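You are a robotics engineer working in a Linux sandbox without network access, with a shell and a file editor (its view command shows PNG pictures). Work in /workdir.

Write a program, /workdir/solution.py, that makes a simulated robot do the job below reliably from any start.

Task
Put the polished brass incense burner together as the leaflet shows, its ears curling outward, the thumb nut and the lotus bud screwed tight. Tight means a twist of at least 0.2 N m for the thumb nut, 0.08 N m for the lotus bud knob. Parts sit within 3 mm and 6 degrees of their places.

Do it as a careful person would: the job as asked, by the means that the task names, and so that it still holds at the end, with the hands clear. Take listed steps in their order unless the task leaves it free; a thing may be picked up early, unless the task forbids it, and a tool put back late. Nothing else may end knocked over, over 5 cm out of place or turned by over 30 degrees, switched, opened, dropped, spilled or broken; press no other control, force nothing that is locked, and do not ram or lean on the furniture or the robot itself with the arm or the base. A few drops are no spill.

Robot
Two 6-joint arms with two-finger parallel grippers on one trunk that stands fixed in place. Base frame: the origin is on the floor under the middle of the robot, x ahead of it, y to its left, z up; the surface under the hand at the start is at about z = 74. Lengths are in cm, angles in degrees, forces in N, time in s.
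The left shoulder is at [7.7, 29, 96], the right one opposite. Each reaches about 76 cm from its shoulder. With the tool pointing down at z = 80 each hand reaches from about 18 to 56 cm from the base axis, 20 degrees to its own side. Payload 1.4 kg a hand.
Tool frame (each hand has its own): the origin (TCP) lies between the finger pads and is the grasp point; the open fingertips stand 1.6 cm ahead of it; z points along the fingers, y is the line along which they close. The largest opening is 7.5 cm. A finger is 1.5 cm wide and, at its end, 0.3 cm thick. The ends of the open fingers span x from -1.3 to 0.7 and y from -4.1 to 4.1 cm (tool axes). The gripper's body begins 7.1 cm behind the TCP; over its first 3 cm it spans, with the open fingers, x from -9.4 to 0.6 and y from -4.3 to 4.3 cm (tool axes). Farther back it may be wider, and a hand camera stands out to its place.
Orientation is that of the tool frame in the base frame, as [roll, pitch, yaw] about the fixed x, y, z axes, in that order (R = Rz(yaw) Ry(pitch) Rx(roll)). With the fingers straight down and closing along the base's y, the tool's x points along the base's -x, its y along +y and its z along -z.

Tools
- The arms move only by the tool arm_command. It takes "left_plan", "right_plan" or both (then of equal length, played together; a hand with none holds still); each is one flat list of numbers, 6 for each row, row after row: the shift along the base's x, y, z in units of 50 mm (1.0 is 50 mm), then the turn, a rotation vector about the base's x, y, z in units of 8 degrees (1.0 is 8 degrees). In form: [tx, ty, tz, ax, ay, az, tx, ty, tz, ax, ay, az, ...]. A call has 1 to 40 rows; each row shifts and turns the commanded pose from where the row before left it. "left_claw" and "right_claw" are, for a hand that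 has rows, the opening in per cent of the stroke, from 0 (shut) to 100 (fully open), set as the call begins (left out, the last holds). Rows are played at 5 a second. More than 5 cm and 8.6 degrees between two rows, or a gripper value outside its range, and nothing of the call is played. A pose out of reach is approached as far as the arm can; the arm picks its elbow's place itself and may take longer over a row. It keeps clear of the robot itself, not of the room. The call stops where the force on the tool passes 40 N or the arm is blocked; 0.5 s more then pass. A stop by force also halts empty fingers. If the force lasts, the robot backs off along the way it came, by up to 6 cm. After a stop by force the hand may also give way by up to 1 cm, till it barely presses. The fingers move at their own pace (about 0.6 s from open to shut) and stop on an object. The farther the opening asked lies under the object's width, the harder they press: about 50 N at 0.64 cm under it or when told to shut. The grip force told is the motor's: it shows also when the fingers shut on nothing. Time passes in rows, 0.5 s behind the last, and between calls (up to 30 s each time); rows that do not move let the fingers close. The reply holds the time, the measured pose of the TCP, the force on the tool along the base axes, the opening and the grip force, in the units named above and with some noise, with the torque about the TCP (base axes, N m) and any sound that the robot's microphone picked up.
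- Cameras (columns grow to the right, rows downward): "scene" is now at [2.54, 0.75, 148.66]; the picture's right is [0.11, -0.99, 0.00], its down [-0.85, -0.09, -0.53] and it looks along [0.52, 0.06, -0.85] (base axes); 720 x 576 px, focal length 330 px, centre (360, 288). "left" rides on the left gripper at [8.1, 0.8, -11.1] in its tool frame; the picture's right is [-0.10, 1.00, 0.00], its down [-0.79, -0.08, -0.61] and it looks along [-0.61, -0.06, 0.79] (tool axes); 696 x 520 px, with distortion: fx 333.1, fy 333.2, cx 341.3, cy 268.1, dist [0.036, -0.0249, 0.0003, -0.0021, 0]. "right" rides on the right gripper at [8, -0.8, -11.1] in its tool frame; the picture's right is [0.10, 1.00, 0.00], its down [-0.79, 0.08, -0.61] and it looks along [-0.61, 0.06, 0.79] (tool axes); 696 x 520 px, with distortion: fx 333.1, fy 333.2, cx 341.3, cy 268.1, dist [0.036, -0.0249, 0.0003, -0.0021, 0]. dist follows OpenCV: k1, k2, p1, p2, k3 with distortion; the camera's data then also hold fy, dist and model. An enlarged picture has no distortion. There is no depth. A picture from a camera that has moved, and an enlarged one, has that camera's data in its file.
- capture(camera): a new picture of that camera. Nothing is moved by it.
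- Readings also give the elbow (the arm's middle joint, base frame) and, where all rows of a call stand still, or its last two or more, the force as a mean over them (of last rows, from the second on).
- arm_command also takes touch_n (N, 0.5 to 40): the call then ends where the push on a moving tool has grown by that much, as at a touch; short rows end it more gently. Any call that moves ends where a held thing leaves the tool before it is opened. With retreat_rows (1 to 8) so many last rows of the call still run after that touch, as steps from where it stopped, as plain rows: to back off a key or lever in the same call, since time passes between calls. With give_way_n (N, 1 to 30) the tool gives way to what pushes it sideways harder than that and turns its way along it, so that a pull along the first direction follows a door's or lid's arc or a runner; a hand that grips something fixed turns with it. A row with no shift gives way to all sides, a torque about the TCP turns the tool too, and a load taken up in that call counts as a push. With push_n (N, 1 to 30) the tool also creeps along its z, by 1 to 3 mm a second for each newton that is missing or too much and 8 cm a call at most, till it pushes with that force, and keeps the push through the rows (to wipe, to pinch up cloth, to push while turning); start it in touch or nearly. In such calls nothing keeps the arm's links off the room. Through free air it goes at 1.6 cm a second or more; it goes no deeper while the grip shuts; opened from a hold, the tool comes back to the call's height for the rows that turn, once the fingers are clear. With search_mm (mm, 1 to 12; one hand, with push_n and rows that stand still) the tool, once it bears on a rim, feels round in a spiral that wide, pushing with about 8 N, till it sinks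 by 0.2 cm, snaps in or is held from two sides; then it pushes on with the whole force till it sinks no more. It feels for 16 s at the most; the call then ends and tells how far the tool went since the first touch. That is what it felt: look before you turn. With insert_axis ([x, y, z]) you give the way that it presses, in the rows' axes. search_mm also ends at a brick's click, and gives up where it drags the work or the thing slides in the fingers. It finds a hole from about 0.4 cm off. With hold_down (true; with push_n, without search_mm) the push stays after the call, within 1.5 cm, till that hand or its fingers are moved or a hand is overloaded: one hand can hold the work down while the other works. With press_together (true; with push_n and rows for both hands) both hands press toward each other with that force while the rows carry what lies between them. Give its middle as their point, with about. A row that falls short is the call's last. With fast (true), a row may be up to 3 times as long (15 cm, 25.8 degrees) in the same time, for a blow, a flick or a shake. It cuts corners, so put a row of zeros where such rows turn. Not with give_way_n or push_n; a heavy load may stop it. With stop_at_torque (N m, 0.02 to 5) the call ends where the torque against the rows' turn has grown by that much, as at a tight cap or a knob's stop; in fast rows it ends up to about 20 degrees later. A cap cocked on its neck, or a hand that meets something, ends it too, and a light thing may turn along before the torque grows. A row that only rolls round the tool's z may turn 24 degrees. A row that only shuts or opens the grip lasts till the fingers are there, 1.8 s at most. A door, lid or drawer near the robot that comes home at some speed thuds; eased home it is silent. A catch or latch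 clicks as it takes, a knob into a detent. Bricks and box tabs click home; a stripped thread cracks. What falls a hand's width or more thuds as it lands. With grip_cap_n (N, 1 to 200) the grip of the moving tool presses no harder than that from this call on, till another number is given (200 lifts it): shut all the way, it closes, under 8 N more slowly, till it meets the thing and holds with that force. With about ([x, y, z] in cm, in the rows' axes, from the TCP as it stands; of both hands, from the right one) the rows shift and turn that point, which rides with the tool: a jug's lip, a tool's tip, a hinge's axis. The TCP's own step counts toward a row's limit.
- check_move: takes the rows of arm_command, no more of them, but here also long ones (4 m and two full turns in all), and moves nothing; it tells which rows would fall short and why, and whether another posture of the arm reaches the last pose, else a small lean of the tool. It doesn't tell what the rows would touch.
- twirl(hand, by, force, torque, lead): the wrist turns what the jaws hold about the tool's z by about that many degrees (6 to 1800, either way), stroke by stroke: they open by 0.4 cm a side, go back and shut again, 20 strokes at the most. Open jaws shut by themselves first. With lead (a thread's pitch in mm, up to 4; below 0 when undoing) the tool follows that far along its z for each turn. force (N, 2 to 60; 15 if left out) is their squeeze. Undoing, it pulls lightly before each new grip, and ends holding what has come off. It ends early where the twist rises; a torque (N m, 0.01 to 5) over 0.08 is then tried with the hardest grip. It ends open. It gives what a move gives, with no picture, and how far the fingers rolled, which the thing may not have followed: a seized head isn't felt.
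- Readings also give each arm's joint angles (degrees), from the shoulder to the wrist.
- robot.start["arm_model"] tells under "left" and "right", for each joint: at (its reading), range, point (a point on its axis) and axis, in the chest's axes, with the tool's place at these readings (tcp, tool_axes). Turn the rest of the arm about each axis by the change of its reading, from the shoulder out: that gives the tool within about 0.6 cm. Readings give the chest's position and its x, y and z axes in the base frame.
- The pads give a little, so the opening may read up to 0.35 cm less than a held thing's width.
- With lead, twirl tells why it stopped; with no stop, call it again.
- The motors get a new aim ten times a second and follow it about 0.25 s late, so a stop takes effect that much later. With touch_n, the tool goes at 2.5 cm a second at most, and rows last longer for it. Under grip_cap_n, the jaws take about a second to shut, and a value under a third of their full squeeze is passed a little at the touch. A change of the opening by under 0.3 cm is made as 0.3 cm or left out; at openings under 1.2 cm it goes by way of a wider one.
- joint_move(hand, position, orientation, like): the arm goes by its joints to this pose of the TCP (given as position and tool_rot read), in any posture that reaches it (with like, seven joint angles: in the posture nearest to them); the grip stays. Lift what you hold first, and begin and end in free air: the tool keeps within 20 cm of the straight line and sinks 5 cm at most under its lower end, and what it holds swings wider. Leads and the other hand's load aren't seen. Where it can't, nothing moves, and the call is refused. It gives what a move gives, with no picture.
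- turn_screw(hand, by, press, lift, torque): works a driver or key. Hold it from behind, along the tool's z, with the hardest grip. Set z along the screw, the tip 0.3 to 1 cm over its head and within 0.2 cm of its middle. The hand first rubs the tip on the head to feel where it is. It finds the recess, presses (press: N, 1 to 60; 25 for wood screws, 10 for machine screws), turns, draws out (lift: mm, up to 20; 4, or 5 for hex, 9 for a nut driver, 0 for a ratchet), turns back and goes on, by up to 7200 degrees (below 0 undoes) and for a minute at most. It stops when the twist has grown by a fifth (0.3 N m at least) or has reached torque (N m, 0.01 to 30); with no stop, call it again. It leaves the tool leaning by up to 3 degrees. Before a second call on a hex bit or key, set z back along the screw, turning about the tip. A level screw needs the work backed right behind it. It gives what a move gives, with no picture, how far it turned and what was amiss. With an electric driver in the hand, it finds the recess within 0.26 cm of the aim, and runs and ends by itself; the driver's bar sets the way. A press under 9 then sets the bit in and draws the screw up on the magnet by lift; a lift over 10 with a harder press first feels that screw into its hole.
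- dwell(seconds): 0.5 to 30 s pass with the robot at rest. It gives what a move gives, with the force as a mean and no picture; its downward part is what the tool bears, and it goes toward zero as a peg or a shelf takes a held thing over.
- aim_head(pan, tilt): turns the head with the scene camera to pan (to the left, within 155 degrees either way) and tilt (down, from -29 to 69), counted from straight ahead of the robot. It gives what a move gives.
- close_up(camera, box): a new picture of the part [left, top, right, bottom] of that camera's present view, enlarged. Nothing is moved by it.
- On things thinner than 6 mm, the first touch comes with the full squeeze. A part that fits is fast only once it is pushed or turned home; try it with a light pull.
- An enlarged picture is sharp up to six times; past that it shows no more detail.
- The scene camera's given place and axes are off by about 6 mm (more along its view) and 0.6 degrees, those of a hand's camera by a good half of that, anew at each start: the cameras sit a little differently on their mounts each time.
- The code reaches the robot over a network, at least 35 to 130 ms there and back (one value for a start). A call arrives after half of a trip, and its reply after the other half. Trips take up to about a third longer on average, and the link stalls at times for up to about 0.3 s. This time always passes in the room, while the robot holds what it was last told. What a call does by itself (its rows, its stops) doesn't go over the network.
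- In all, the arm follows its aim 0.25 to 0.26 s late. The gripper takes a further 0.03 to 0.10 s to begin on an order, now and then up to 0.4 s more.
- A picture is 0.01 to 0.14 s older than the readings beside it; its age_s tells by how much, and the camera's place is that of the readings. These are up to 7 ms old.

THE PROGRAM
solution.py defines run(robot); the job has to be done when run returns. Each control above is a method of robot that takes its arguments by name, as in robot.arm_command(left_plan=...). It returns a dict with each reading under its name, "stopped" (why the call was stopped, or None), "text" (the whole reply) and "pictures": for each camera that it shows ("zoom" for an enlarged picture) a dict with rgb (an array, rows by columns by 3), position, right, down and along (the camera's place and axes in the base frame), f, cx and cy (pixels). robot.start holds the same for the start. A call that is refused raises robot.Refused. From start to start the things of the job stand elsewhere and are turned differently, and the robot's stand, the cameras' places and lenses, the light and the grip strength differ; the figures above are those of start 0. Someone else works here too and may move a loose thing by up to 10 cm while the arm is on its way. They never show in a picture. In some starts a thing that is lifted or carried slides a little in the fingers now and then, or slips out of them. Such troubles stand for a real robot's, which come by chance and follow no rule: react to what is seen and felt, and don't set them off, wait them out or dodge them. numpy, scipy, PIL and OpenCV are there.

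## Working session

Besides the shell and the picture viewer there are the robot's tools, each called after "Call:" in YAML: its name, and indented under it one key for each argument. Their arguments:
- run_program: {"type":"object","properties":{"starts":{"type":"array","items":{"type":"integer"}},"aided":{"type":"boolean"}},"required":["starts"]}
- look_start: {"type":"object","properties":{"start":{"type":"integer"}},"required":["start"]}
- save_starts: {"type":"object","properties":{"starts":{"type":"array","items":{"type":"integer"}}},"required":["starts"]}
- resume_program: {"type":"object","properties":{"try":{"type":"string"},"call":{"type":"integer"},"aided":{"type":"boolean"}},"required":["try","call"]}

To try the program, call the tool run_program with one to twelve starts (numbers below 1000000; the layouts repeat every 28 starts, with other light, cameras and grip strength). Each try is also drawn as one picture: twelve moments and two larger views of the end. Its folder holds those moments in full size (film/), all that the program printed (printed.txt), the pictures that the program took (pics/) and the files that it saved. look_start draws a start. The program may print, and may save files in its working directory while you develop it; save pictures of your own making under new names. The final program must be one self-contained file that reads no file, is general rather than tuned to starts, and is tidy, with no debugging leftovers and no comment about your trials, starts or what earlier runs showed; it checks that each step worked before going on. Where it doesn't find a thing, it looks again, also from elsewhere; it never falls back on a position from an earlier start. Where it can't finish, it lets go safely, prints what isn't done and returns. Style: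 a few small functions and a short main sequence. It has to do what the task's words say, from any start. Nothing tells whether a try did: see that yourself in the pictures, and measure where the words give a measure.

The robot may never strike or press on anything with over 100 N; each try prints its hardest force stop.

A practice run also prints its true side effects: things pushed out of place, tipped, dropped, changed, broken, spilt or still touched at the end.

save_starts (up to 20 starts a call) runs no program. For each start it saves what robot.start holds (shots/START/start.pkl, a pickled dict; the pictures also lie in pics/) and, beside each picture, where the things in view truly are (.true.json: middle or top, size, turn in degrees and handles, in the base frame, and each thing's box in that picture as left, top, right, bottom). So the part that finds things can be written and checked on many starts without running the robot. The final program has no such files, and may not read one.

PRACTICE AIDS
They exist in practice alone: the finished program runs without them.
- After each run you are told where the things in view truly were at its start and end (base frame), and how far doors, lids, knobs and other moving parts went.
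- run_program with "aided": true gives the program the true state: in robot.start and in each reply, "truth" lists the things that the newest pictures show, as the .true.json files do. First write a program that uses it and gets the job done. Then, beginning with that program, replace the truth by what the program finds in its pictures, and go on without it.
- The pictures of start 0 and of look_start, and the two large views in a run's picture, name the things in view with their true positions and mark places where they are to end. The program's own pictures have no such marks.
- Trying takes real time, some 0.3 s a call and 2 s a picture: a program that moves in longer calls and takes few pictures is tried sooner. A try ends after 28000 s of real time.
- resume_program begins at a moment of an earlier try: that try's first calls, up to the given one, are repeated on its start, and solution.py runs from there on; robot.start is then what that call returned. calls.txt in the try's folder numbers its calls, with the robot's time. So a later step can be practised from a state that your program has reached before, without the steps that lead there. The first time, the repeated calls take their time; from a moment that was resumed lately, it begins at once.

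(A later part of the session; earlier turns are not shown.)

Call:
run_program:
  starts: [72,73,74,75,76,77,78,79,80,81,82,83]

```text
start 72: the program ran to its end; ended at 1544 s after 515 calls; force stops 0; side effects: none; picture: runs/051_start72/film.png
truly, at the start (base frame, cm): brass plinth middle [51.2, 16.1, 79.0], turned -90.0 degrees; burner stem middle [35.6, 49.9, 76.0], turned -164.0 degrees; burner bowl middle [54.5, 45.7, 78.1], turned -71.0 degrees; burner ear middle [57.6, 0.0, 78.3], turned 90.0 degrees; burner ear middle [57.6, -9.9, 78.3], turned -90.0 degrees; pierced burner lid middle [43.2, -1.0, 77.6], turned 102.0 degrees; thumb nut middle [54.1, -12.2, 76.3], turned 3.0 degrees; lotus bud knob middle [44.6, -12.5, 76.8], turned -90.0 degrees; long red lacquer board middle [53.1, 41.5, 74.4], turned -89.0 degrees; square red lacquer board middle [51.4, -5.0, 75.3], turned -90.0 degrees
truly, at the end (base frame, cm): brass plinth middle [27.5, -9.4, 79.0], turned -64.0 degrees; burner stem middle [27.5, -9.4, 78.2], turned 115.0 degrees; burner bowl middle [27.5, -9.5, 83.5], turned -66.0 degrees; burner ear middle [24.1, -2.0, 86.6], turned 114.0 degrees; burner ear middle [30.8, -16.9, 86.6], turned -66.0 degrees; pierced burner lid middle [27.6, -9.5, 88.9], turned 12.0 degrees; thumb nut middle [27.5, -9.4, 84.1], turned 75.0 degrees; lotus bud knob middle [27.6, -9.5, 92.9], turned -111.0 degrees; long red lacquer board middle [53.1, 41.5, 74.4], turned -89.0 degrees
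Trying again: the thumb nut is not in the fingers.
The incense burner is put together.

start 73: the program ran to its end; ended at 1410 s after 462 calls; force stops 0; side effects: none; picture: runs/051_start73/film.png
truly, at the start (base frame, cm): brass plinth middle [53.7, 11.0, 79.0], turned -77.0 degrees; burner stem middle [35.3, 33.8, 76.0], turned -125.0 degrees; burner bowl middle [56.7, 37.1, 78.1], turned 10.0 degrees; burner ear middle [57.2, -10.1, 78.3], turned 90.0 degrees; burner ear middle [57.2, -19.9, 78.3], turned -90.0 degrees; pierced burner lid middle [44.4, -10.7, 77.6], turned -7.0 degrees; thumb nut middle [53.0, -19.2, 76.3], turned 78.0 degrees; lotus bud knob middle [44.2, -22.5, 76.8], turned -90.0 degrees; long red lacquer board middle [52.0, 32.5, 74.4], turned -90.0 degrees; square red lacquer board middle [51.0, -15.0, 75.3], turned -90.0 degrees
truly, at the end (base frame, cm): brass plinth middle [28.4, -7.5, 79.0], turned -65.0 degrees; burner stem middle [28.5, -7.4, 78.2], turned 115.0 degrees; burner bowl middle [28.4, -7.5, 83.5], turned -66.0 degrees; burner ear middle [25.1, 0.0, 86.6], turned 114.0 degrees; burner ear middle [31.7, -15.0, 86.6], turned -66.0 degrees; pierced burner lid middle [28.5, -7.5, 88.9], turned -126.0 degrees; thumb nut middle [28.4, -7.5, 84.1], turned 56.0 degrees; lotus bud knob middle [28.5, -7.5, 92.9], turned 6.0 degrees; long red lacquer board middle [52.0, 32.5, 74.4], turned -90.0 degrees
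Trying again: the left arm was stopped in row 17 (left hand): the arm was blocked; the commanded pose is now the measured one.
The incense burner is put together.

start 74: the program ran to its end; ended at 1407 s after 476 calls; force stops 0; side effects: none; picture: runs/051_start74/film.png
truly, at the start (base frame, cm): brass plinth middle [52.1, 3.4, 79.0], turned -95.0 degrees; burner stem middle [42.3, 24.4, 76.8], turned -59.0 degrees; burner bowl middle [55.2, 28.4, 78.1], turned -87.0 degrees; burner ear middle [58.4, -15.0, 78.3], turned 91.0 degrees; burner ear middle [58.5, -24.8, 78.3], turned -89.0 degrees; pierced burner lid middle [48.2, -16.0, 77.6], turned -89.0 degrees; thumb nut middle [51.8, -24.5, 76.3], turned 160.0 degrees; lotus bud knob middle [45.6, -27.5, 76.8], turned -89.0 degrees; long red lacquer board middle [51.2, 28.1, 74.4], turned -87.0 degrees
truly, at the end (base frame, cm): brass plinth middle [28.1, -7.7, 79.0], turned -64.0 degrees; burner stem middle [28.1, -7.7, 78.2], turned -65.0 degrees; burner bowl middle [28.1, -7.8, 83.5], turned 115.0 degrees; burner ear middle [24.6, -0.4, 86.6], turned 115.0 degrees; burner ear middle [31.6, -15.2, 86.6], turned -65.0 degrees; pierced burner lid middle [28.2, -7.9, 88.9], turned -131.0 degrees; thumb nut middle [28.1, -7.7, 84.1], turned 164.0 degrees; lotus bud knob middle [28.2, -7.9, 92.9], turned -3.0 degrees; long red lacquer board middle [51.2, 28.1, 74.4], turned -87.0 degrees; square red lacquer board middle [52.3, -19.9, 75.3], turned -89.0 degrees
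Trying again: the plinth is not where it was.
The incense burner is put together.

start 75: the program ran to its end; ended at 1503 s after 504 calls; force stops 0; side effects: none; picture: runs/051_start75/film.png
truly, at the start (base frame, cm): brass plinth middle [50.3, 7.6, 79.0], turned -91.0 degrees; burner stem middle [43.8, 30.6, 76.8], turned -91.0 degrees; burner bowl middle [58.7, 42.6, 78.1], turned 69.0 degrees; burner ear middle [57.2, -10.1, 78.3], turned 90.0 degrees; burner ear middle [57.2, -19.9, 78.3], turned -90.0 degrees; pierced burner lid middle [47.0, -11.0, 77.6], turned -90.0 degrees; thumb nut middle [47.2, -19.8, 76.3], turned -43.0 degrees; lotus bud knob middle [41.9, -19.8, 76.1], turned -86.0 degrees; long red lacquer board middle [51.0, 33.5, 74.4], turned -91.0 degrees; square red lacquer board middle [51.0, -15.0, 75.3], turned -90.0 degrees
truly, at the end (base frame, cm): brass plinth middle [27.2, -7.1, 79.0], turned -64.0 degrees; burner stem middle [27.2, -7.1, 78.2], turned 115.0 degrees; burner bowl middle [27.2, -7.1, 83.5], turned -69.0 degrees; burner ear middle [24.3, 0.5, 86.6], turned 111.0 degrees; burner ear middle [30.2, -14.8, 86.6], turned -69.0 degrees; pierced burner lid middle [27.3, -7.2, 88.9], turned -154.0 degrees; thumb nut middle [27.2, -7.1, 84.1], turned 33.0 degrees; lotus bud knob middle [27.3, -7.2, 92.9], turned 143.0 degrees; long red lacquer board middle [51.0, 33.4, 74.4], turned -91.0 degrees
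Trying again: the left arm was stopped in row 11 (left hand): the held thing left the tool; the commanded pose is now the measured one.
The incense burner is put together.

start 76: the program ran to its end; ended at 1483 s after 489 calls; force stops 0; side effects: none; picture: runs/051_start76/film.png
truly, at the start (base frame, cm): brass plinth middle [50.8, 11.5, 79.0], turned -83.0 degrees; burner stem middle [34.9, 36.5, 76.0], turned 121.0 degrees; burner bowl middle [56.0, 37.5, 78.1], turned -90.0 degrees; burner ear middle [57.8, -4.8, 78.3], turned 88.0 degrees; burner ear middle [57.4, -14.6, 78.3], turned -92.0 degrees; pierced burner lid middle [47.5, -5.2, 77.6], turned -92.0 degrees; thumb nut middle [48.9, -15.9, 76.3], turned -144.0 degrees; lotus bud knob middle [43.0, -17.9, 76.1], turned 10.0 degrees; long red lacquer board middle [52.0, 37.5, 74.4], turned -90.0 degrees; square red lacquer board middle [51.4, -9.4, 75.3], turned -92.0 degrees
truly, at the end (base frame, cm): brass plinth middle [29.0, -7.2, 79.0], turned -65.0 degrees; burner stem middle [29.0, -7.2, 78.2], turned 115.0 degrees; burner bowl middle [29.0, -7.2, 83.5], turned -67.0 degrees; burner ear middle [25.8, 0.3, 86.6], turned 113.0 degrees; burner ear middle [32.2, -14.8, 86.6], turned -67.0 degrees; pierced burner lid middle [29.0, -7.2, 88.9], turned -179.0 degrees; thumb nut middle [29.0, -7.2, 84.1], turned 31.0 degrees; lotus bud knob middle [29.0, -7.2, 92.9], turned 14.0 degrees; long red lacquer board middle [52.0, 37.5, 74.4], turned -90.0 degrees
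The incense burner is put together.

start 77: the program ran to its end; ended at 1725 s after 572 calls; force stops 0; side effects: none; picture: runs/051_start77/film.png
truly, at the start (base frame, cm): brass plinth middle [51.0, 5.3, 79.0], turned -83.0 degrees; burner stem middle [41.3, 36.9, 76.6], turned 127.0 degrees; burner bowl middle [57.6, 33.3, 78.1], turned -90.0 degrees; burner ear middle [57.2, -10.1, 78.3], turned 90.0 degrees; burner ear middle [57.2, -19.9, 78.3], turned -90.0 degrees; pierced burner lid middle [47.0, -11.0, 77.6], turned -90.0 degrees; thumb nut middle [50.5, -22.5, 76.3], turned -90.0 degrees; lotus bud knob middle [39.1, -23.9, 75.3], turned -170.0 degrees; long red lacquer board middle [53.6, 33.3, 74.4], turned -90.0 degrees; square red lacquer board middle [51.0, -15.0, 75.3], turned -90.0 degrees
truly, at the end (base frame, cm): brass plinth middle [28.4, -5.3, 79.0], turned -63.0 degrees; burner stem middle [28.4, -5.3, 78.2], turned 117.0 degrees; burner bowl middle [28.5, -5.4, 83.5], turned 116.0 degrees; burner ear middle [24.9, 2.0, 86.6], turned 116.0 degrees; burner ear middle [32.0, -12.8, 86.6], turned -64.0 degrees; pierced burner lid middle [28.5, -5.4, 88.9], turned -138.0 degrees; thumb nut middle [28.4, -5.3, 84.1], turned -58.0 degrees; lotus bud knob middle [28.5, -5.4, 92.9], turned 5.0 degrees; long red lacquer board middle [53.6, 33.3, 74.4], turned -90.0 degrees
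Trying again: the left arm was stopped in row 29 (left hand): the held thing left the tool; the commanded pose is now the measured one.
Trying again: the right arm was stopped in row 10 (right hand): the held thing left the tool; the commanded pose is now the measured one.
The incense burner is put together.

start 78: the program ran to its end; ended at 1492 s after 506 calls; force stops 0; side effects: none; picture: runs/051_start78/film.png
truly, at the start (base frame, cm): brass plinth middle [53.0, 10.6, 79.0], turned -98.0 degrees; burner stem middle [40.0, 35.9, 76.8], turned 54.0 degrees; burner bowl middle [53.7, 35.8, 78.1], turned 98.0 degrees; burner ear middle [57.2, -10.1, 78.3], turned 90.0 degrees; burner ear middle [57.2, -19.9, 78.3], turned -90.0 degrees; pierced burner lid middle [47.0, -11.0, 77.6], turned -90.0 degrees; thumb nut middle [50.5, -22.5, 76.3], turned -90.0 degrees; lotus bud knob middle [45.8, -20.5, 76.1], turned -64.0 degrees; long red lacquer board middle [50.5, 32.8, 74.4], turned -74.0 degrees; square red lacquer board middle [51.0, -15.0, 75.3], turned -90.0 degrees
truly, at the end (base frame, cm): brass plinth middle [28.1, -7.9, 79.0], turned -64.0 degrees; burner stem middle [28.1, -7.9, 78.2], turned -62.0 degrees; burner bowl middle [28.1, -7.9, 83.5], turned 115.0 degrees; burner ear middle [24.6, -0.5, 86.6], turned 115.0 degrees; burner ear middle [31.6, -15.3, 86.6], turned -65.0 degrees; pierced burner lid middle [28.0, -7.9, 88.9], turned 163.0 degrees; thumb nut middle [28.1, -7.9, 84.1], turned 79.0 degrees; lotus bud knob middle [28.0, -7.9, 92.9], turned -5.0 degrees; long red lacquer board middle [50.5, 32.8, 74.4], turned -74.0 degrees; square red lacquer board middle [51.0, -15.0, 75.3], turned -90.0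 degrees
Trying again: the right arm was stopped in row 40 (right hand): the arm was blocked; the commanded pose is now the measured one.
The incense burner is put together.

start 79: the program ran to its end; ended at 1446 s after 473 calls; force stops 0; side effects: none; picture: runs/051_start79/film.png
truly, at the start (base frame, cm): brass plinth middle [51.8, 15.8, 79.0], turned -79.0 degrees; burner stem middle [38.8, 36.8, 76.5], turned -86.0 degrees; burner bowl middle [56.3, 37.7, 78.1], turned -96.0 degrees; burner ear middle [57.2, -5.1, 78.3], turned 90.0 degrees; burner ear middle [57.2, -14.9, 78.3], turned -90.0 degrees; pierced burner lid middle [48.4, -9.6, 77.6], turned -4.0 degrees; thumb nut middle [50.5, -17.5, 76.3], turned -90.0 degrees; lotus bud knob middle [44.2, -17.5, 76.8], turned -90.0 degrees; long red lacquer board middle [52.3, 38.2, 74.4], turned -96.0 degrees; square red lacquer board middle [51.0, -10.0, 75.3], turned -90.0 degrees
truly, at the end (base frame, cm): brass plinth middle [27.9, -7.1, 79.0], turned -64.0 degrees; burner stem middle [27.9, -7.1, 78.2], turned -65.0 degrees; burner bowl middle [27.9, -7.1, 83.5], turned 111.0 degrees; burner ear middle [24.9, 0.5, 86.6], turned 111.0 degrees; burner ear middle [30.9, -14.8, 86.6], turned -69.0 degrees; pierced burner lid middle [27.9, -7.2, 88.9], turned -51.0 degrees; thumb nut middle [27.9, -7.1, 84.1], turned -100.0 degrees; lotus bud knob middle [27.9, -7.2, 92.9], turned -23.0 degrees; long red lacquer board middle [52.4, 38.2, 74.4], turned -96.0 degrees
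The incense burner is put together.

start 80: the program ran to its end; ended at 1583 s after 501 calls; force stops 0; side effects: none; picture: runs/051_start80/film.png
truly, at the start (base frame, cm): brass plinth middle [51.8, 8.4, 79.0], turned -75.0 degrees; burner stem middle [39.2, 37.2, 76.8], turned -174.0 degrees; burner bowl middle [52.4, 39.8, 78.1], turned -3.0 degrees; burner ear middle [57.2, -10.1, 78.3], turned 90.0 degrees; burner ear middle [57.2, -19.9, 78.3], turned -90.0 degrees; pierced burner lid middle [45.5, -12.3, 77.6], turned 34.0 degrees; thumb nut middle [46.3, -22.9, 76.3], turned 74.0 degrees; lotus bud knob middle [39.5, -22.4, 75.4], turned 160.0 degrees; long red lacquer board middle [50.3, 31.8, 74.4], turned -87.0 degrees; square red lacquer board middle [51.0, -15.0, 75.3], turned -90.0 degrees
truly, at the end (base frame, cm): brass plinth middle [29.1, -6.3, 79.0], turned -64.0 degrees; burner stem middle [29.1, -6.4, 78.2], turned 116.0 degrees; burner bowl middle [29.1, -6.3, 83.5], turned -67.0 degrees; burner ear middle [26.0, 1.2, 86.6], turned 113.0 degrees; burner ear middle [32.3, -13.9, 86.6], turned -67.0 degrees; pierced burner lid middle [29.1, -6.5, 88.9], turned -25.0 degrees; thumb nut middle [29.1, -6.3, 84.1], turned 77.0 degrees; lotus bud knob middle [29.1, -6.5, 92.9], turned 96.0 degrees; long red lacquer board middle [50.3, 31.8, 74.4], turned -87.0 degrees; square red lacquer board middle [51.2, -15.1, 75.3], turned -90.0 degrees
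The incense burner is put together.

start 81: the program ran to its end; ended at 1705 s after 544 calls; force stops 0; side effects: none; picture: runs/051_start81/film.png
truly, at the start (base frame, cm): brass plinth middle [51.3, 1.3, 79.0], turned -97.0 degrees; burner stem middle [45.0, 20.9, 76.8], turned 90.0 degrees; burner bowl middle [57.6, 29.6, 78.1], turned 178.0 degrees; burner ear middle [57.2, -20.1, 78.3], turned 90.0 degrees; burner ear middle [57.2, -29.9, 78.3], turned -90.0 degrees; pierced burner lid middle [43.9, -21.1, 77.6], turned 83.0 degrees; thumb nut middle [53.7, -27.3, 76.3], turned -47.0 degrees; lotus bud knob middle [48.6, -32.1, 76.1], turned 177.0 degrees; long red lacquer board middle [51.0, 23.3, 74.4], turned -93.0 degrees; square red lacquer board middle [51.0, -25.0, 75.3], turned -90.0 degrees
truly, at the end (base frame, cm): brass plinth middle [28.1, -8.6, 79.0], turned -61.0 degrees; burner stem middle [28.1, -8.6, 78.2], turned 119.0 degrees; burner bowl middle [28.1, -8.6, 83.5], turned 118.0 degrees; burner ear middle [24.3, -1.4, 86.6], turned 118.0 degrees; burner ear middle [32.0, -15.8, 86.6], turned -62.0 degrees; pierced burner lid middle [28.2, -8.6, 88.9], turned 32.0 degrees; thumb nut middle [28.1, -8.6, 84.1], turned 64.0 degrees; lotus bud knob middle [28.2, -8.6, 92.9], turned -96.0 degrees; long red lacquer board middle [51.0, 23.3, 74.4], turned -93.0 degrees; square red lacquer board middle [51.0, -25.0, 75.3], turned -90.0 degrees
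The incense burner is put together.

start 82: the program ran to its end; ended at 1895 s after 595 calls; force stops 0; side effects: none; picture: runs/051_start82/film.png
truly, at the start (base frame, cm): brass plinth middle [50.6, 7.4, 79.0], turned -90.0 degrees; burner stem middle [40.8, 31.0, 76.8], turned -132.0 degrees; burner bowl middle [56.0, 34.0, 78.1], turned 94.0 degrees; burner ear middle [57.2, -10.1, 78.3], turned 90.0 degrees; burner ear middle [57.2, -19.9, 78.3], turned -90.0 degrees; pierced burner lid middle [43.1, -11.1, 77.6], turned -165.0 degrees; thumb nut middle [45.0, -24.6, 76.3], turned 176.0 degrees; lotus bud knob middle [52.8, -9.5, 76.1], turned -155.0 degrees; long red lacquer board middle [51.9, 32.6, 74.4], turned -91.0 degrees; square red lacquer board middle [51.0, -15.0, 75.3], turned -90.0 degrees
truly, at the end (base frame, cm): brass plinth middle [28.6, -7.3, 79.0], turned -64.0 degrees; burner stem middle [28.6, -7.2, 78.2], turned 116.0 degrees; burner bowl middle [28.6, -7.3, 83.5], turned 115.0 degrees; burner ear middle [25.2, 0.1, 86.6], turned 115.0 degrees; burner ear middle [32.1, -14.7, 86.6], turned -65.0 degrees; pierced burner lid middle [28.6, -7.3, 88.9], turned 62.0 degrees; thumb nut middle [28.6, -7.3, 84.1], turned -143.0 degrees; lotus bud knob middle [28.6, -7.3, 92.9], turned 61.0 degrees; long red lacquer board middle [51.9, 32.6, 74.4], turned -91.0 degrees; square red lacquer board middle [51.0, -14.9, 75.3], turned -90.0 degrees
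Trying again: the left arm was stopped in row 5 (left hand): the held thing left the tool; the commanded pose is now the measured one.
Trying again: the right arm was stopped in row 5 (right hand): the held thing left the tool; the commanded pose is now the measured one.
Trying again: the lotus bud is not where it was.
The incense burner is put together.

start 83: the program ran to its end; ended at 1508 s after 500 calls; force stops 0; side effects: none; picture: runs/051_start83/film.png
truly, at the start (base frame, cm): brass plinth middle [50.7, 9.5, 79.0], turned -85.0 degrees; burner stem middle [39.3, 39.2, 76.8], turned 53.0 degrees; burner bowl middle [54.0, 40.2, 78.1], turned -107.0 degrees; burner ear middle [58.8, -10.8, 78.3], turned 90.0 degrees; burner ear middle [58.8, -20.6, 78.3], turned -90.0 degrees; pierced burner lid middle [42.9, -11.1, 77.6], turned -128.0 degrees; thumb nut middle [52.9, -20.6, 76.3], turned 37.0 degrees; lotus bud knob middle [45.3, -21.8, 76.1], turned -43.0 degrees; long red lacquer board middle [48.0, 34.2, 74.4], turned -95.0 degrees; square red lacquer board middle [52.6, -15.6, 75.3], turned -90.0 degrees
truly, at the end (base frame, cm): brass plinth middle [28.3, -7.8, 79.0], turned -63.0 degrees; burner stem middle [28.3, -7.7, 78.2], turned -63.0 degrees; burner bowl middle [28.3, -7.8, 83.5], turned 116.0 degrees; burner ear middle [24.7, -0.5, 86.6], turned 116.0 degrees; burner ear middle [31.9, -15.1, 86.6], turned -64.0 degrees; pierced burner lid middle [28.3, -7.9, 88.9], turned 114.0 degrees; thumb nut middle [28.3, -7.8, 84.1], turned 43.0 degrees; lotus bud knob middle [28.3, -7.9, 92.9], turned 86.0 degrees; long red lacquer board middle [48.0, 34.2, 74.4], turned -95.0 degrees
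The incense burner is put together.
```

```bash
cd /workdir; ls; ls src tools; wc -l src/*.py; ls runs | tail -30
```

```text
cache
old
pics
runs
shots
solution.py
src
src_v10
src_v11
src_v12
src_v3
src_v4
src_v5
src_v6
src_v7
src_v7b
src_v8
src_v9
start0
tools
v
src:
a_geo.py
b_vis.py
c_parts.py
c_z_find.py
d_arm.py
d_b_sight.py
e_plan.py
f_job.py
g_run.py
x_dbg.py

tools:
build.py
cases.py
ck.py
dcall.py
dv.py
ed.py
exp1.py
exp2.py
exp3.py
exp4.py
exp5.py
exp6.py
exp7.py
exp8.py
f3.py
f4.py
f5.py
f6.py
ins.py
lg.sh
main_dev.py
main_survey.py
mont.py
rep.py
shape.py
summ.sh
t16.py
t17.py
t18.py
t21.py
t21b.py
t22.py
t23.py
t24.py
t25.py
t27.py
t31.py
t32.py
t35.py
t7.py
t8.py
t9.py
tbrass.py
tbud.py
tear.py
tear2.py
tear3.py
tear4.py
tear5.py
terr.py
tfind.py
tflip.py
tloc.py
tlug.py
tlug2.py
tobs.py
tone.py
tpair.py
tpitch.py
tplan.py
yawtrace.py
   59 src/a_geo.py
  228 src/b_vis.py
  169 src/c_parts.py
   93 src/c_z_find.py
  261 src/d_arm.py
  101 src/d_b_sight.py
  203 src/e_plan.py
  541 src/f_job.py
   45 src/g_run.py
   55 src/x_dbg.py
 1755 total
049_start60
049_start62
049_start63
049_start64
049_start65
049_start67
049_start69
049_start70
050_start56
050_start59
050_start61
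050_start66
050_start68
050_start71
050_start85
050_start88
050_start91
050_start93
051_start72
051_start73
051_start74
051_start75
051_start76
051_start77
051_start78
051_start79
051_start80
051_start81
051_start82
051_start83
```

```bash
cd /workdir; cat src/f_job.py
```

```text
# The job

WORK = pose([28.3, -8.5, TABLE], turn(Z, 116))  # the plinth's pose at which the hands reach every seat
TRIES = [np.r_[shift * turn(Z, way) @ X, 0, 0, np.radians(yaw)]  # steps from a seat at which a part is let down in turn
         for shift, way, yaw in ((0, 0, 0), (0.04, 0, 0), (0.16, 116, 4), (0.16, 296, -4), (0.16, 26, -4), (0.16, 206, 4))]


def levelled(T, height):
    return pose([*T[:2, 3], height], turn(Z, np.degrees(np.arctan2(T[1, 0], T[0, 0]))))


def drawn(T, x):
    return pose([x, *T[1:3, 3]], T[:3, :3])


class Job:
    def __init__(self, robot):
        self.robot, self.parts = robot, burner()
        self.hands = [Hand(robot, side) for side in ("left", "right")]
        self.plinth, self.built, self.holders, self.spots = self.parts[0], [], [], []
        self.troubled, self.radius = False, 3.5  # whether the last step failed; how far off a first look seeks a part
        self.placed = None  # once the part in work has been let go on the burner: its plan, and its seat on its base

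    def other(self, hand):
        return self.hands[hand is self.hands[0]]

    def around(self, *but):
        return [body for body in self.parts + self.holders if body.T is not None and body not in but]

    def obstacles(self, but, *points):
        return cKDTree(np.concatenate([np.zeros((1, 3)), *points, *[body.cloud() for body in self.around(but)]]))

    def on_burner(self, T):
        return bool(self.built) and T is not None and norm((T - self.plinth.T)[:2, 3]) < 9 and T[2, 3] > TABLE + 1.5

    def final(self, part):
        """The part's pose in the burner, whether it is there yet or not."""
        return part.T if part in self.built else self.final(part.base) @ part.seat

    def seats(self, part):
        """The poses that the part may end in. A plinth that stands far off is first drawn nearer. An ear leaves the other one
        the socket that it sits in, or that it faces from its holder."""
        if part is self.plinth:
            return np.array([WORK if part.T[0, 3] < 55.5 else drawn(part.T, 46)])
        seats = [T @ part.seat for T in spun(self.final(part.base), ROUND if part.symmetry is ROUND else BOTH)]
        for twin in self.around(part):
            if twin in self.parts and twin.flat and part.flat and (twin in self.built or twin.mesh is not twin.shape):
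                seats = [min(seats, key=lambda T: T[:3, 0] @ twin.T[:3, 0])]
        return np.array(seats)

    def giving(self):
        """The gripper that holds a part out, if one does."""
        return [Body(mesh, hand.pose()) for hand in self.hands if hand.held for mesh in (Mesh(*fingers(hand.gap)), PALM)]

    def plan(self, part, free, regrips=3):
        part.T, tree, seats = evened(part), self.obstacles(part), self.seats(part)
        if self.giving():
            worth = np.minimum(taking_worth(self.other(free[0]), free[0], seats), facing_worth(free[0], part.T[None], part.takes))
            plan = best_grasp(free[0], part, tree, seats, worth, 0)
        else:
            plan = best_plan(part, self.hands, free, tree, seats, self.spots, regrips)
        if plan.grasp is None:
            raise Trouble(f"the {part.name} can't be reached")
        dbg('plan', part.name, round(float(plan.merit), 2), plan.hand.side, plan.regrips, 'use', plan.use, *[np.degrees(plan.hand.joints(T)).round().astype(int) for T in (plan.start @ plan.take, plan.goal @ plan.grasp)], plan.goal[:3, 3].round(), plan.goal[:3, 2].round(1))  # dbg
        return plan

    # Moving through the air

    def travel(self, hand, goal):
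        """Goes to the goal by the joints, in an arch high enough to clear what stands on the table."""
        other = self.other(hand)
        tree, points = self.obstacles(hand.held, apply(other.pose(), other.cloud(other.gap))), hand.cloud(hand.gap)
        t = np.linspace(0, 1, 21)
        share = np.clip(1.3 * t - 0.15, 0, 1)[:, None]
        level = [hand.tool(q) for q in (1 - share) * hand.angles(hand.pose()) + share * hand.angles(goal)]
        enough = min(2.5, *[0.8 * hand.clearance(tree, points, T) for T in (level[0], goal)])
        paths = []
        for height in (0, 3, 6, 9, 12, 16):
            arch = [raised(T, height * min(1, 5 * s, 5 - 5 * s)) for T, s in zip(level, t)]
            arch = [hand.tool(np.clip(hand.angles(T), *LIMITS)) for T in arch[1:-1]] + [goal]
            room = min(min(hand.clearance(tree, points, T), apply(T, points)[:, 2].min() - TABLE - 0.5) for T in arch[1:-2])
            paths.append((min(enough, room) - height / 1000, arch))
        dbg('travel', hand.side, goal[:3, 3], np.degrees(hand.joints(goal)).round(), [round(float(p[0]), 1) for p in paths], level=2)  # dbg
        hand.move(max(paths, key=lambda path: path[0])[1], 2.5 if hand.held else 4)

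    def park(self, hand, elsewhere=False):
        """Takes the hand out of the head's sight of the table."""
        side = np.sign(hand.base[1])
        T = aimed([16, 56 * side, 102], 68 * side) if elsewhere else aimed([26, 44 * side, 98], 30 * side)
        if norm(difference(hand.pose(), T)[:3]) > 6:
            self.travel(hand, T)

    def lookout(self, hand, lean=45):
        """The hand's pose beside the burner in which its camera looks across at it."""
        side, middle = np.sign(hand.base[1]), (self.plinth.T if self.built else WORK)[:3, 3]
        poses = [about(middle, turn(Z, -side * swing)) @ aimed(middle + [4, 22 * side, 21], -93 * side, lean) for swing in within(30)]
        return poses[np.argmax(np.minimum(hand.ease(np.array(poses)), 0.7) - np.abs(within(30)) / 100)]

    def watch(self, hand, lean=45):
        T = self.lookout(hand, lean)
        if norm(difference(hand.pose(), T) * [1, 1, 1, 10, 10, 10]) > 4.5:
            self.travel(hand, T)
            hand.grip(7.5)

    # Seeing

    def find_burner(self, view, mask):
        """Finds the burner, as far as it is built, and moves what is on it along."""
        parts = self.built + [part for part in self.parts if part not in self.built and self.placed and self.on_burner(part.T)]
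        local = [inv(self.plinth.T) @ part.T for part in parts]
        whole = Mesh(*[apply(T, stack) for T, part in zip(local, self.built) for stack in part.shape.stacks])
        _, found = find(view, mask, Body(whole, self.plinth.T), [(whole, UP, ROUND)])
        if found is not None:
            found = min(spun(levelled(found, TABLE), BOTH), key=lambda T: norm(difference(T, self.plinth.T)))
            dbg('burner', dd(self.plinth.T, found))  # dbg
            for T, part in zip(local, parts):
                part.T = found @ T
        for part in parts:
            mask[silhouette(view, part, 0.5)] = 0

    def survey(self, elsewhere=False):
        """Finds the burner and the loose parts from the head."""
        for hand in self.hands:
            self.park(hand, elsewhere)
        view = head_view(self.robot)
        mask, self.spots = brass(view), bare_spots(view)
        if self.built:
            self.find_burner(view, mask)
        for holder in self.holders:
            _, holder.T = match(view, mask, holder.mesh, likeliest(view, holder, [holder.T], (), 2.5)[0])
        loose = [part for part in self.parts if part not in self.built]
        stays = {part: 0 if part.T is None else match(view, mask, part.mesh, part.T)[0] for part in loose}
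        for part in sorted(loose, key=lambda p: (max(p.shape.breadth, 3), stays[p]), reverse=True):
            mesh, T = find(view, mask, part, part.rests, part.props)
            if T is not None or not self.on_burner(part.T):
                part.mesh, part.T = mesh, T
        dbg_view('survey', [view], self.around())  # dbg
        dbg('survey', len(self.spots), [(p.name[:6], None if p.T is None else p.middle().round().tolist() + [round(float(p.T[2, 2]), 2)]) for p in self.parts if p not in self.built])  # dbg

    def search(self, part, anyway=False):
        """Looks with each hand's camera for a part that the head doesn't see."""
        for hand in self.hands * (part.T is None or anyway):
            self.park(self.other(hand))
            self.watch(hand, 20)
            view = hand.picture(apply(WORK, [(0, 0, 0), (-3, -6, 0)]), 15)
            if self.built:
                register(view, self.built, [], 3)
            mask = brass(view)
            for body in self.around():
                mask[silhouette(view, body, 0.6)] = 0
            mesh, T = find(view, mask, Body(part.shape), part.rests, part.props)
            dbg_view('search', [view], self.around() + [Body(mesh, T)] * (T is not None))  # dbg
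            if T is not None:
                part.mesh, part.T = mesh, T
                return
        if part.T is None:
            raise Trouble(f"the {part.name} is not in sight")

    def look(self, hand, part, radius):
        """Finds a part in the hand's picture, and gives the view with the pose that it has by the part."""
        view = hand.picture(part.cloud(), radius)
        others = [body for body in self.around(part) + self.giving() if norm(body.middle() - part.middle()) < 14]
        shown = see_loose(view, part, others, radius).share
        dbg_view('look ' + part.name, [view], [part], others)  # dbg
        dbg('look', part.name, round(shown, 2), 'jump', dd(hand.pose(), view.fingers.T), 'part', part.middle(), part.T[:3, 2], part.T[2, 1].round(3), dbg_truth(self, part))  # dbg
        if shown < 0.56:
            raise Trouble(f"the {part.name} is not where it was")
        if norm((view.fingers.T - hand.read)[:2, 3]) > 3.5:  # more than the readings are ever off: the part has been moved
            shift = pose((hand.pose() - view.fingers.T)[:3, 3] * [1, 1, 0])
            view.T, part.T = shift @ view.T, shift @ part.T
        return view

    def observe(self, hand, part, radius):
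        """Finds the part, held over the burner or standing on it, in the pictures of both hands."""
        helper, before = self.other(hand), hand.pose()
        if hand.held:
            hand.check_grip(part)
            part.T = before @ inv(hand.grasp)
        points = np.concatenate([part.cloud(), part.base.cloud()])
        own = hand.picture(points, radius)
        side = helper.picture(points if part.symmetry is ROUND else np.concatenate([points, self.plinth.cloud()]), radius)
        built = sorted(self.built, key=lambda body: body is not part.base)
        burner = [Body(body.mesh, body.T) for body in built]
        seen = Body(part.mesh, part.T)
        match = locate(own, side, seen, burner, bool(hand.held), radius)
        seen.name = part.name  # dbg
        dbg_view('observe ' + part.name, [own, side], [seen, *burner], [own.fingers])  # dbg
        dbg('observe', match.of_views, match.of_bodies[:2], 'jump', dd(before, own.fingers.T), 'slid', dd(inv(hand.grasp), inv(own.fingers.T) @ seen.T) if hand.held else '')  # dbg
        if match.of_views.min() < 0.52 or match.of_bodies[0] < 0.4:
            raise Trouble(f"the {part.name} is not seen where it should be")
        for body, fitted in zip([part, *built], [seen, *burner]):
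            body.T = fitted.T
        hand.learn(own)
        helper.learn(side)
        if hand.held:
            hand.grasp = inv(part.T) @ hand.pose()

    # Taking and setting down

    def hover(self, part, regrips):
        """Brings the free hand that is better placed over the part, planning anew by what it sees. Gives the last plan."""
        free = [hand for hand in self.hands if not hand.held]
        plan = self.plan(part, free, regrips)
        for _ in range(5):
            hand = plan.hand
            if not self.giving():
                self.park(self.other(hand))
            hand.grip(opening(part))
            self.travel(hand, vantage(plan, part, self.obstacles(part)))
            hand.learn(self.look(hand, part, self.radius))
            plan = self.plan(part, [hand], regrips)
            if plan.merit < 0.35:
                plan = self.plan(part, free, regrips)
            off = difference(hand.pose(), backed(plan.start @ plan.take, 5.5 + part.proud))
            if plan.hand is hand and norm(off[:3]) < 2.5 + ASIDE * edge_on(plan, part) and norm(off[3:]) < 0.25:
                return plan
        raise Trouble(f"the hand doesn't come to rest over the {part.name}")

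    def pick(self, part, regrips=3):
        """Grips the part. Gives the plan."""
        self.search(part)
        plan = self.hover(part, regrips)
        hand = plan.hand
        part.T = plan.start
        hand.reach(backed(part.T @ plan.take, 5.5 if edge_on(plan, part) else 2.5), 0.4)
        if not edge_on(plan, part):
            hand.learn(self.look(hand, part, 1.2))
        if part.T[:3, 2] @ plan.start[:3, 2] < 0.85:
            raise Trouble(f"the {part.name} lies otherwise than it seemed to")
        take = evened(part) @ plan.take
        if plan.use == SEAT:
            hand.reach(take, 0.2)
        else:
            hand.grip(opening(part, plan.use))
            hand.reach(backed(take, 2.5), 0.15)
            hand.move([take, raised(take, -0.6)], 1, gain=0)
        hand.grip(0)
        dbg('grip', part.name, hand.gap, hand.reply[hand.side + '_gripper_force'], dd(take, hand.pose()))  # dbg
        hand.check_grip(part)
        hand.take(part, plan.grasp)
        return plan

    def draw_out(self, hand):
        """Rights the held ear, which leans in its holder, and draws it out. If it jams and the board weighs the hand down,
        it is let down again and tried at another lean."""
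        part, ear = hand.held, hand.pose() @ inv(hand.grasp)
        self.holders.append(Body(Mesh(HOLDER), part.T))
        part.mesh = part.shape
        for lean in (-1.5, 0, -3):
            T = ear @ about(0.9 * Z, turn(Y, lean)) @ hand.grasp
            hand.move([T], gain=0)
            hand.move(hand.line(raised(T, 2.6)), 0.6, gain=0)
            dbg('draw', dd(T, hand.pose()))  # dbg
            if (hand.pose() - T)[2, 3] > 1.5:
                return
        hand.move([T], gain=0)
        self.release(hand)
        raise Trouble(f"the {part.name} jams in its holder")

    def lift(self, hand, height):
        hand.move(hand.line(raised(hand.pose(), height)), 1)
        dbg('lift', hand.gap, np.degrees(hand.droop - hand.empty_droop))  # dbg
        hand.check_grip(hand.held)

    def release(self, hand):
        """Lets go of a part that has come to rest, and draws back."""
        part, T = hand.held, hand.pose()
        part.T = T @ inv(hand.grasp)
        hand.unload()
        hand.move([T], gain=0)
        hand.grip(part.width + 1.2)
        hand.move(hand.line(backed(hand.pose(), 5.5)), 1.5)

    def sink(self, hand, seat, depth):
        """Lets the held part straight down till it is depth cm over the seat, or till it catches. Gives its height."""
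        above, step = hand.height(seat), np.clip(hand.held.entry / 3, 0.6, 1.2) if depth >= 0 else 1.2
        goal = above
        while depth + 0.1 < above < goal + 0.55 * step and goal > depth - 0.4:
            goal = max(above - step, depth - 0.4)
            hand.move(hand.line(raised(seat, goal) @ hand.grasp), 0.25, gain=0)
            above = hand.height(seat)
            dbg('   sink', round(goal, 2), dd(seat, hand.pose() @ inv(hand.grasp)), hand.gap)  # dbg
        return above

    def hand_over(self, giver):
        """Passes the held part to the other hand. Gives that hand's plan."""
        part, hand = giver.held, self.other(giver)
        self.travel(giver, meeting(giver, hand, self.obstacles(part), self.seats(part)))
        giver.check_grip(part)
        part.T, error = giver.pose() @ inv(giver.grasp), hand.error
        plan = self.pick(part)
        self.release(giver)
        self.park(giver)
        hand.error = error
        return plan

    def put_down(self, hand, goal):
        """Sets the held part down on the table."""
        part = hand.held
        self.park(self.other(hand))
        self.travel(hand, raised(goal @ hand.grasp, 3))
        self.sink(hand, goal, -3)
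        self.release(hand)
        part.T = settled(part, part.T)
        self.spots = [spot for spot in self.spots if norm(spot - part.middle()) > 8]
        view = self.look(hand, part, 2.5)
        part.T = settled(part, hand.pose() @ inv(view.fingers.T) @ part.T)

    def let_go(self, hand):
        """Leaves the hand empty and drawn back. What it still holds is set down on the table first."""
        part = hand.held
        if part and hand.holds(part) and part.lays:
            self.lift(hand, 2 + part.entry * self.on_burner(hand.pose() @ inv(hand.grasp)))
            self.put_down(hand, nearest_lay_down(hand, self.obstacles(part), self.spots))
        elif part and hand.holds(part):
            self.release(hand)
        elif part or hand.gap < 7:
            if part:
                hand.unload()
            hand.grip(min(7.5, hand.gap + 1.5))
            hand.move(hand.line(backed(hand.pose(), 3)), 1.5, gain=0)

    def take_up(self, part, regrips):
        """Lifts the part and, if it needs another grip, sets it down where it can get that. Gives the plan."""
        plan = self.pick(part, regrips)
        if part.mesh is not part.shape:
            self.draw_out(plan.hand)
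        self.lift(plan.hand, 4 + part.entry * self.on_burner(part.T) - plan.hand.height(part.T))
        if plan.regrips:
            self.put_down(plan.hand, plan.goal)
        return plan

    def fetch(self, part):
        """Gets the part into a hand in a grasp that suits its seat. Gives the plan."""
        regrips = 3
        for _ in range(6):
            plan = self.take_up(part, regrips)
            if not plan.regrips:
                return self.hand_over(plan.hand) if plan.use == OFFER else plan
            regrips = plan.regrips - 1
        raise Trouble(f"no grip on the {part.name} suits its seat")

    def stand_up(self, part):
        """Sets a part that lies on its foot, so that it can't roll off the table while others are taken from beside it."""
        for regrips in (2, 1, 1):
            if part.T is not None and abs(part.T[2, 2]) < 0.3:
                self.take_up(part, regrips)

    def recover(self, part, thorough):
        """Empties the hands and finds everything anew. If thorough, it looks from elsewhere, and farther round."""
        for hand in sorted(self.hands, key=lambda hand: hand.held is not None):
            self.let_go(hand)
            hand.start_afresh()
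        self.survey(elsewhere=thorough)
        self.radius = 6 if thorough else 3.5
        if thorough and self.on_burner(part.T):
            self.search(part, anyway=True)

    # Building

    def plinth_miss(self):
        """How far the plinth is from its working place, 10 degrees counting as 1.5 cm."""
        self.search(self.plinth)
        self.plinth.T = min(spun(levelled(self.plinth.T, TABLE), BOTH), key=lambda T: norm(difference(T, WORK)))
        return norm(difference(self.plinth.T, WORK) * [1, 1, 0, 0, 0, 9])

    def drag(self, hand, goal):
        """Takes the tool to the goal, aiming beyond it by as much as its load holds it back."""
        lag = np.zeros(3)
        for _ in range(3):
            hand.move(hand.line(pose(lag) @ goal), 1.2, gain=0)
            lag = np.clip(lag + 0.7 * (goal - hand.pose())[:3, 3] * [1, 1, 0], -3, 3)
        dbg('drag', dd(goal, hand.pose()), lag)  # dbg

    def bring_plinth(self):
        """Slides the plinth to where both hands reach over it, bearing most of its weight."""
        for allowed in (1.5, 2.2, 2.8):
            if self.plinth_miss() < allowed:
                return
            plan = self.pick(self.plinth)
            for T in (drawn(self.plinth.T, plan.goal[0, 3]), plan.goal):
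                self.drag(plan.hand, T @ plan.grasp)
            self.release(plan.hand)
            self.survey()
        if self.plinth_miss() > 3:
            raise Trouble("the plinth doesn't get to where the hands reach over it")

    def align(self, hand, seat):
        """Brings the held part just over its seat."""
        part = hand.held
        goal = raised(seat, part.entry + 0.7)
        for _ in range(4):
            hand.reach(goal @ hand.grasp, 0.15)
            self.observe(hand, part, 1.2)
            miss = difference(part.T, goal)
            dbg('   miss', miss[:3], np.degrees(miss[3:]))  # dbg
            if norm(miss[:3]) < 0.4 and norm(miss[3:]) < 0.04:
                return
        raise Trouble(f"the {part.name} doesn't stay over its place")

    def feel_in(self, hand, seat):
        """Lets the held part down into its seat, or onto the start of its thread. Where it catches, it is rubbed round
        lightly, then lifted a little and tried beside."""
        part, depth, above = hand.held, THREAD * (hand.held.twist > 0), hand.held.entry - 0.15
        for T in (nudged(seat, step) for step in TRIES):
            hand.reach(raised(T, above + 0.35) @ hand.grasp, 0.1)
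            above = self.sink(hand, T, depth)
            if above > depth + 0.12:
                hand.rub(raised(T, above) @ hand.grasp)
                dbg('   rub', dd(seat, hand.pose() @ inv(hand.grasp)))  # dbg
                self.sink(hand, T, depth)
            self.observe(hand, part, 0.8)
            dbg('   seated', dd(seat, part.T), dbg_truth(self, part))  # dbg
            above = hand.height(seat)
            if norm((part.T - seat)[:2, 3]) > max(0.6, part.entry / 4):
                break
            if above < depth + min(0.35, (part.entry - depth) / 2):
                return
        raise Trouble(f"the {part.name} doesn't go in")

    def sweep(self, hand, part, seat):
        """Turns the hand over the seat to learn what keeps it on the thread's axis through a stroke.
        Gives the joint aims for an angle of the stroke, a height over the seat and a push."""
        stations, extra = (STROKE, STROKE / 2, 0), []
        for angle in stations:
            T = raised(spun(seat, [-angle])[0], part.entry + 1.5)
            hand.move([T @ hand.grasp])
            self.observe(hand, part, 1.5)
            extra.append(hand.aim_for(T @ hand.grasp) - hand.angles(T @ hand.grasp))
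        extra = np.polyfit(stations, extra, 2)

        def aim(angle, height, press=0):
            T = raised(spun(seat, [-angle])[0], height) @ hand.grasp
            return hand.angles(T) + np.polyval(extra, angle) + hand.bearing(T, inv(hand.grasp)[:3, 3], -press)
        return aim

    def stroke(self, hand, part, aim, height, degrees, twist):
        """Grips, presses and turns. Gives how far it turned before the twist stopped it."""
        press = part.press if height < THREAD / 2 else LIGHT
        hand.play([aim(0, height)] * 4, gap=0)
        hand.check_grip(part)
        hand.play([aim(0, height, share * press) for share in (0.4, 0.8, 1)])
        angles = np.linspace(0, degrees, int(degrees / 7.2) + 1)
        if hand.play([aim(angle, height, press) for angle in angles], stop_at_torque=twist):
            degrees = min(degrees - 1, degrees - np.degrees(aim(degrees, height) - hand.aim)[5])
        dbg('   stroke', round(height, 2), round(degrees), hand.reply[hand.side + '_ft_force'], hand.reply[hand.side + '_torque'], hand.gap, dbg_truth(self, part))  # dbg
        hand.play([aim(degrees, height)] * 2)
        return degrees

    def swing_back(self, hand, part, aim, height, degrees):
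        """Lets go after a stroke and turns back, over the part."""
        hand.play([aim(degrees, height + up) for up in (0, 0, 0, 0.9, 1.8)], gap=part.width + 1.6)
        hand.play([aim(angle, height + 1.8) for angle in np.linspace(degrees, 0, int(abs(degrees) / 18) + 2)], fast=True)

    def screw(self, plan, part, seat, aim):
        """Turns the part down its thread till its twist stops two strokes running, then gives it a firm last turn."""
        hand, stops, height = plan.hand, 0, max(0, (part.T - seat)[2, 3])
        for count in range(1, 25):
            if not hand.holds(part):
                hand.grasp = plan.grasp
                hand.settle([aim(0, height + up) for up in (1.8, 1.2, 0.6, 0)])
            degrees = self.stroke(hand, part, aim, height, *((45, 1.5 * part.twist) if stops == 2 else (STROKE, part.twist)))
            self.swing_back(hand, part, aim, height, degrees)
            height = max(0, height - PITCH * degrees / 360)
            part.T = raised(seat, height)
            if stops == 2:
                return hand.move(hand.line(backed(hand.pose(), 3.5)), 1.5)
            stops = stops + 1 if degrees < (60 if stops else STROKE) else 0
            if count % 7 == 0:
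                self.observe(hand, part, 1)
                height = max(0, (part.T - seat)[2, 3])
                dbg('   height', dd(seat, part.T))  # dbg
                if height > THREAD - 0.15:
                    raise Trouble(f"the {part.name} doesn't go down its thread")
        raise Trouble(f"the {part.name} doesn't get tight")

    def confirm(self, hand, part, seat):
        """Checks that the part, let go, sits in its seat."""
        self.observe(hand, part, 1.5)
        miss, self.placed = difference(seat, part.T), None
        dbg('   confirm', dd(seat, part.T), dbg_truth(self, part))  # dbg
        if norm(miss[:2]) > 0.6 or miss[2] > 0.3 or norm(miss[3:5]) > 0.12:
            raise Trouble(f"the {part.name} doesn't sit in its place")
        part.T = levelled(part.T, part.T[2, 3])

    def approach(self, hand, part, seat):
        self.travel(hand, raised(seat, part.entry + 2.5) @ hand.grasp)
        self.watch(self.other(hand))
        self.observe(hand, part, self.radius + 0.5)

    def insert(self, hand, part, seat):
        """Puts the held part in its seat, or on the start of its thread. Gives the aims for its strokes."""
        for tries_left in (2, 1, 0):
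            try:
                self.approach(hand, part, seat)
                aim = self.sweep(hand, part, seat) if part.twist else None
                self.align(hand, seat)
                self.feel_in(hand, seat)
                return aim
            except Trouble as trouble:
                dbg('AGAIN', trouble)  # dbg
                if not (tries_left and hand.holds(part)):
                    raise trouble
                self.lift(hand, max(1, part.entry + 2 - hand.height(seat)))

    def install(self, part):
        plan = self.fetch(part)
        hand, seat = plan.hand, plan.goal
        aim = self.insert(hand, part, seat)
        self.placed = plan, inv(part.base.T) @ seat
        if part.twist:
            hand.unload()
            self.screw(plan, part, seat, aim)
        else:
            self.release(hand)
        self.confirm(hand, part, seat)

    def resume(self, part):
        """Goes on with a part that has been let go on the burner. If one like it lies on the table, that is taken next."""
        placed = plan, local = self.placed
        hand, seat = plan.hand, part.base.T @ local
        if not self.on_burner(part.T):
            self.placed, part.mesh, part.T = None, part.shape, seat
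        hand.grip(opening(part))
        self.approach(hand, part, seat)
        if part.twist and norm((part.T - seat)[:3, 3]) < THREAD + 0.1:
            self.placed = placed
            self.screw(plan, part, seat, self.sweep(hand, part, seat))
        self.confirm(hand, part, seat)

    def add(self, part):
        if part is self.plinth:
            self.bring_plinth()
        elif self.placed:
            self.resume(part)
        else:
            self.install(part)
        self.built.append(part)
        checkpoint(self, part.name.replace(' ', '_'))  # dbg
```

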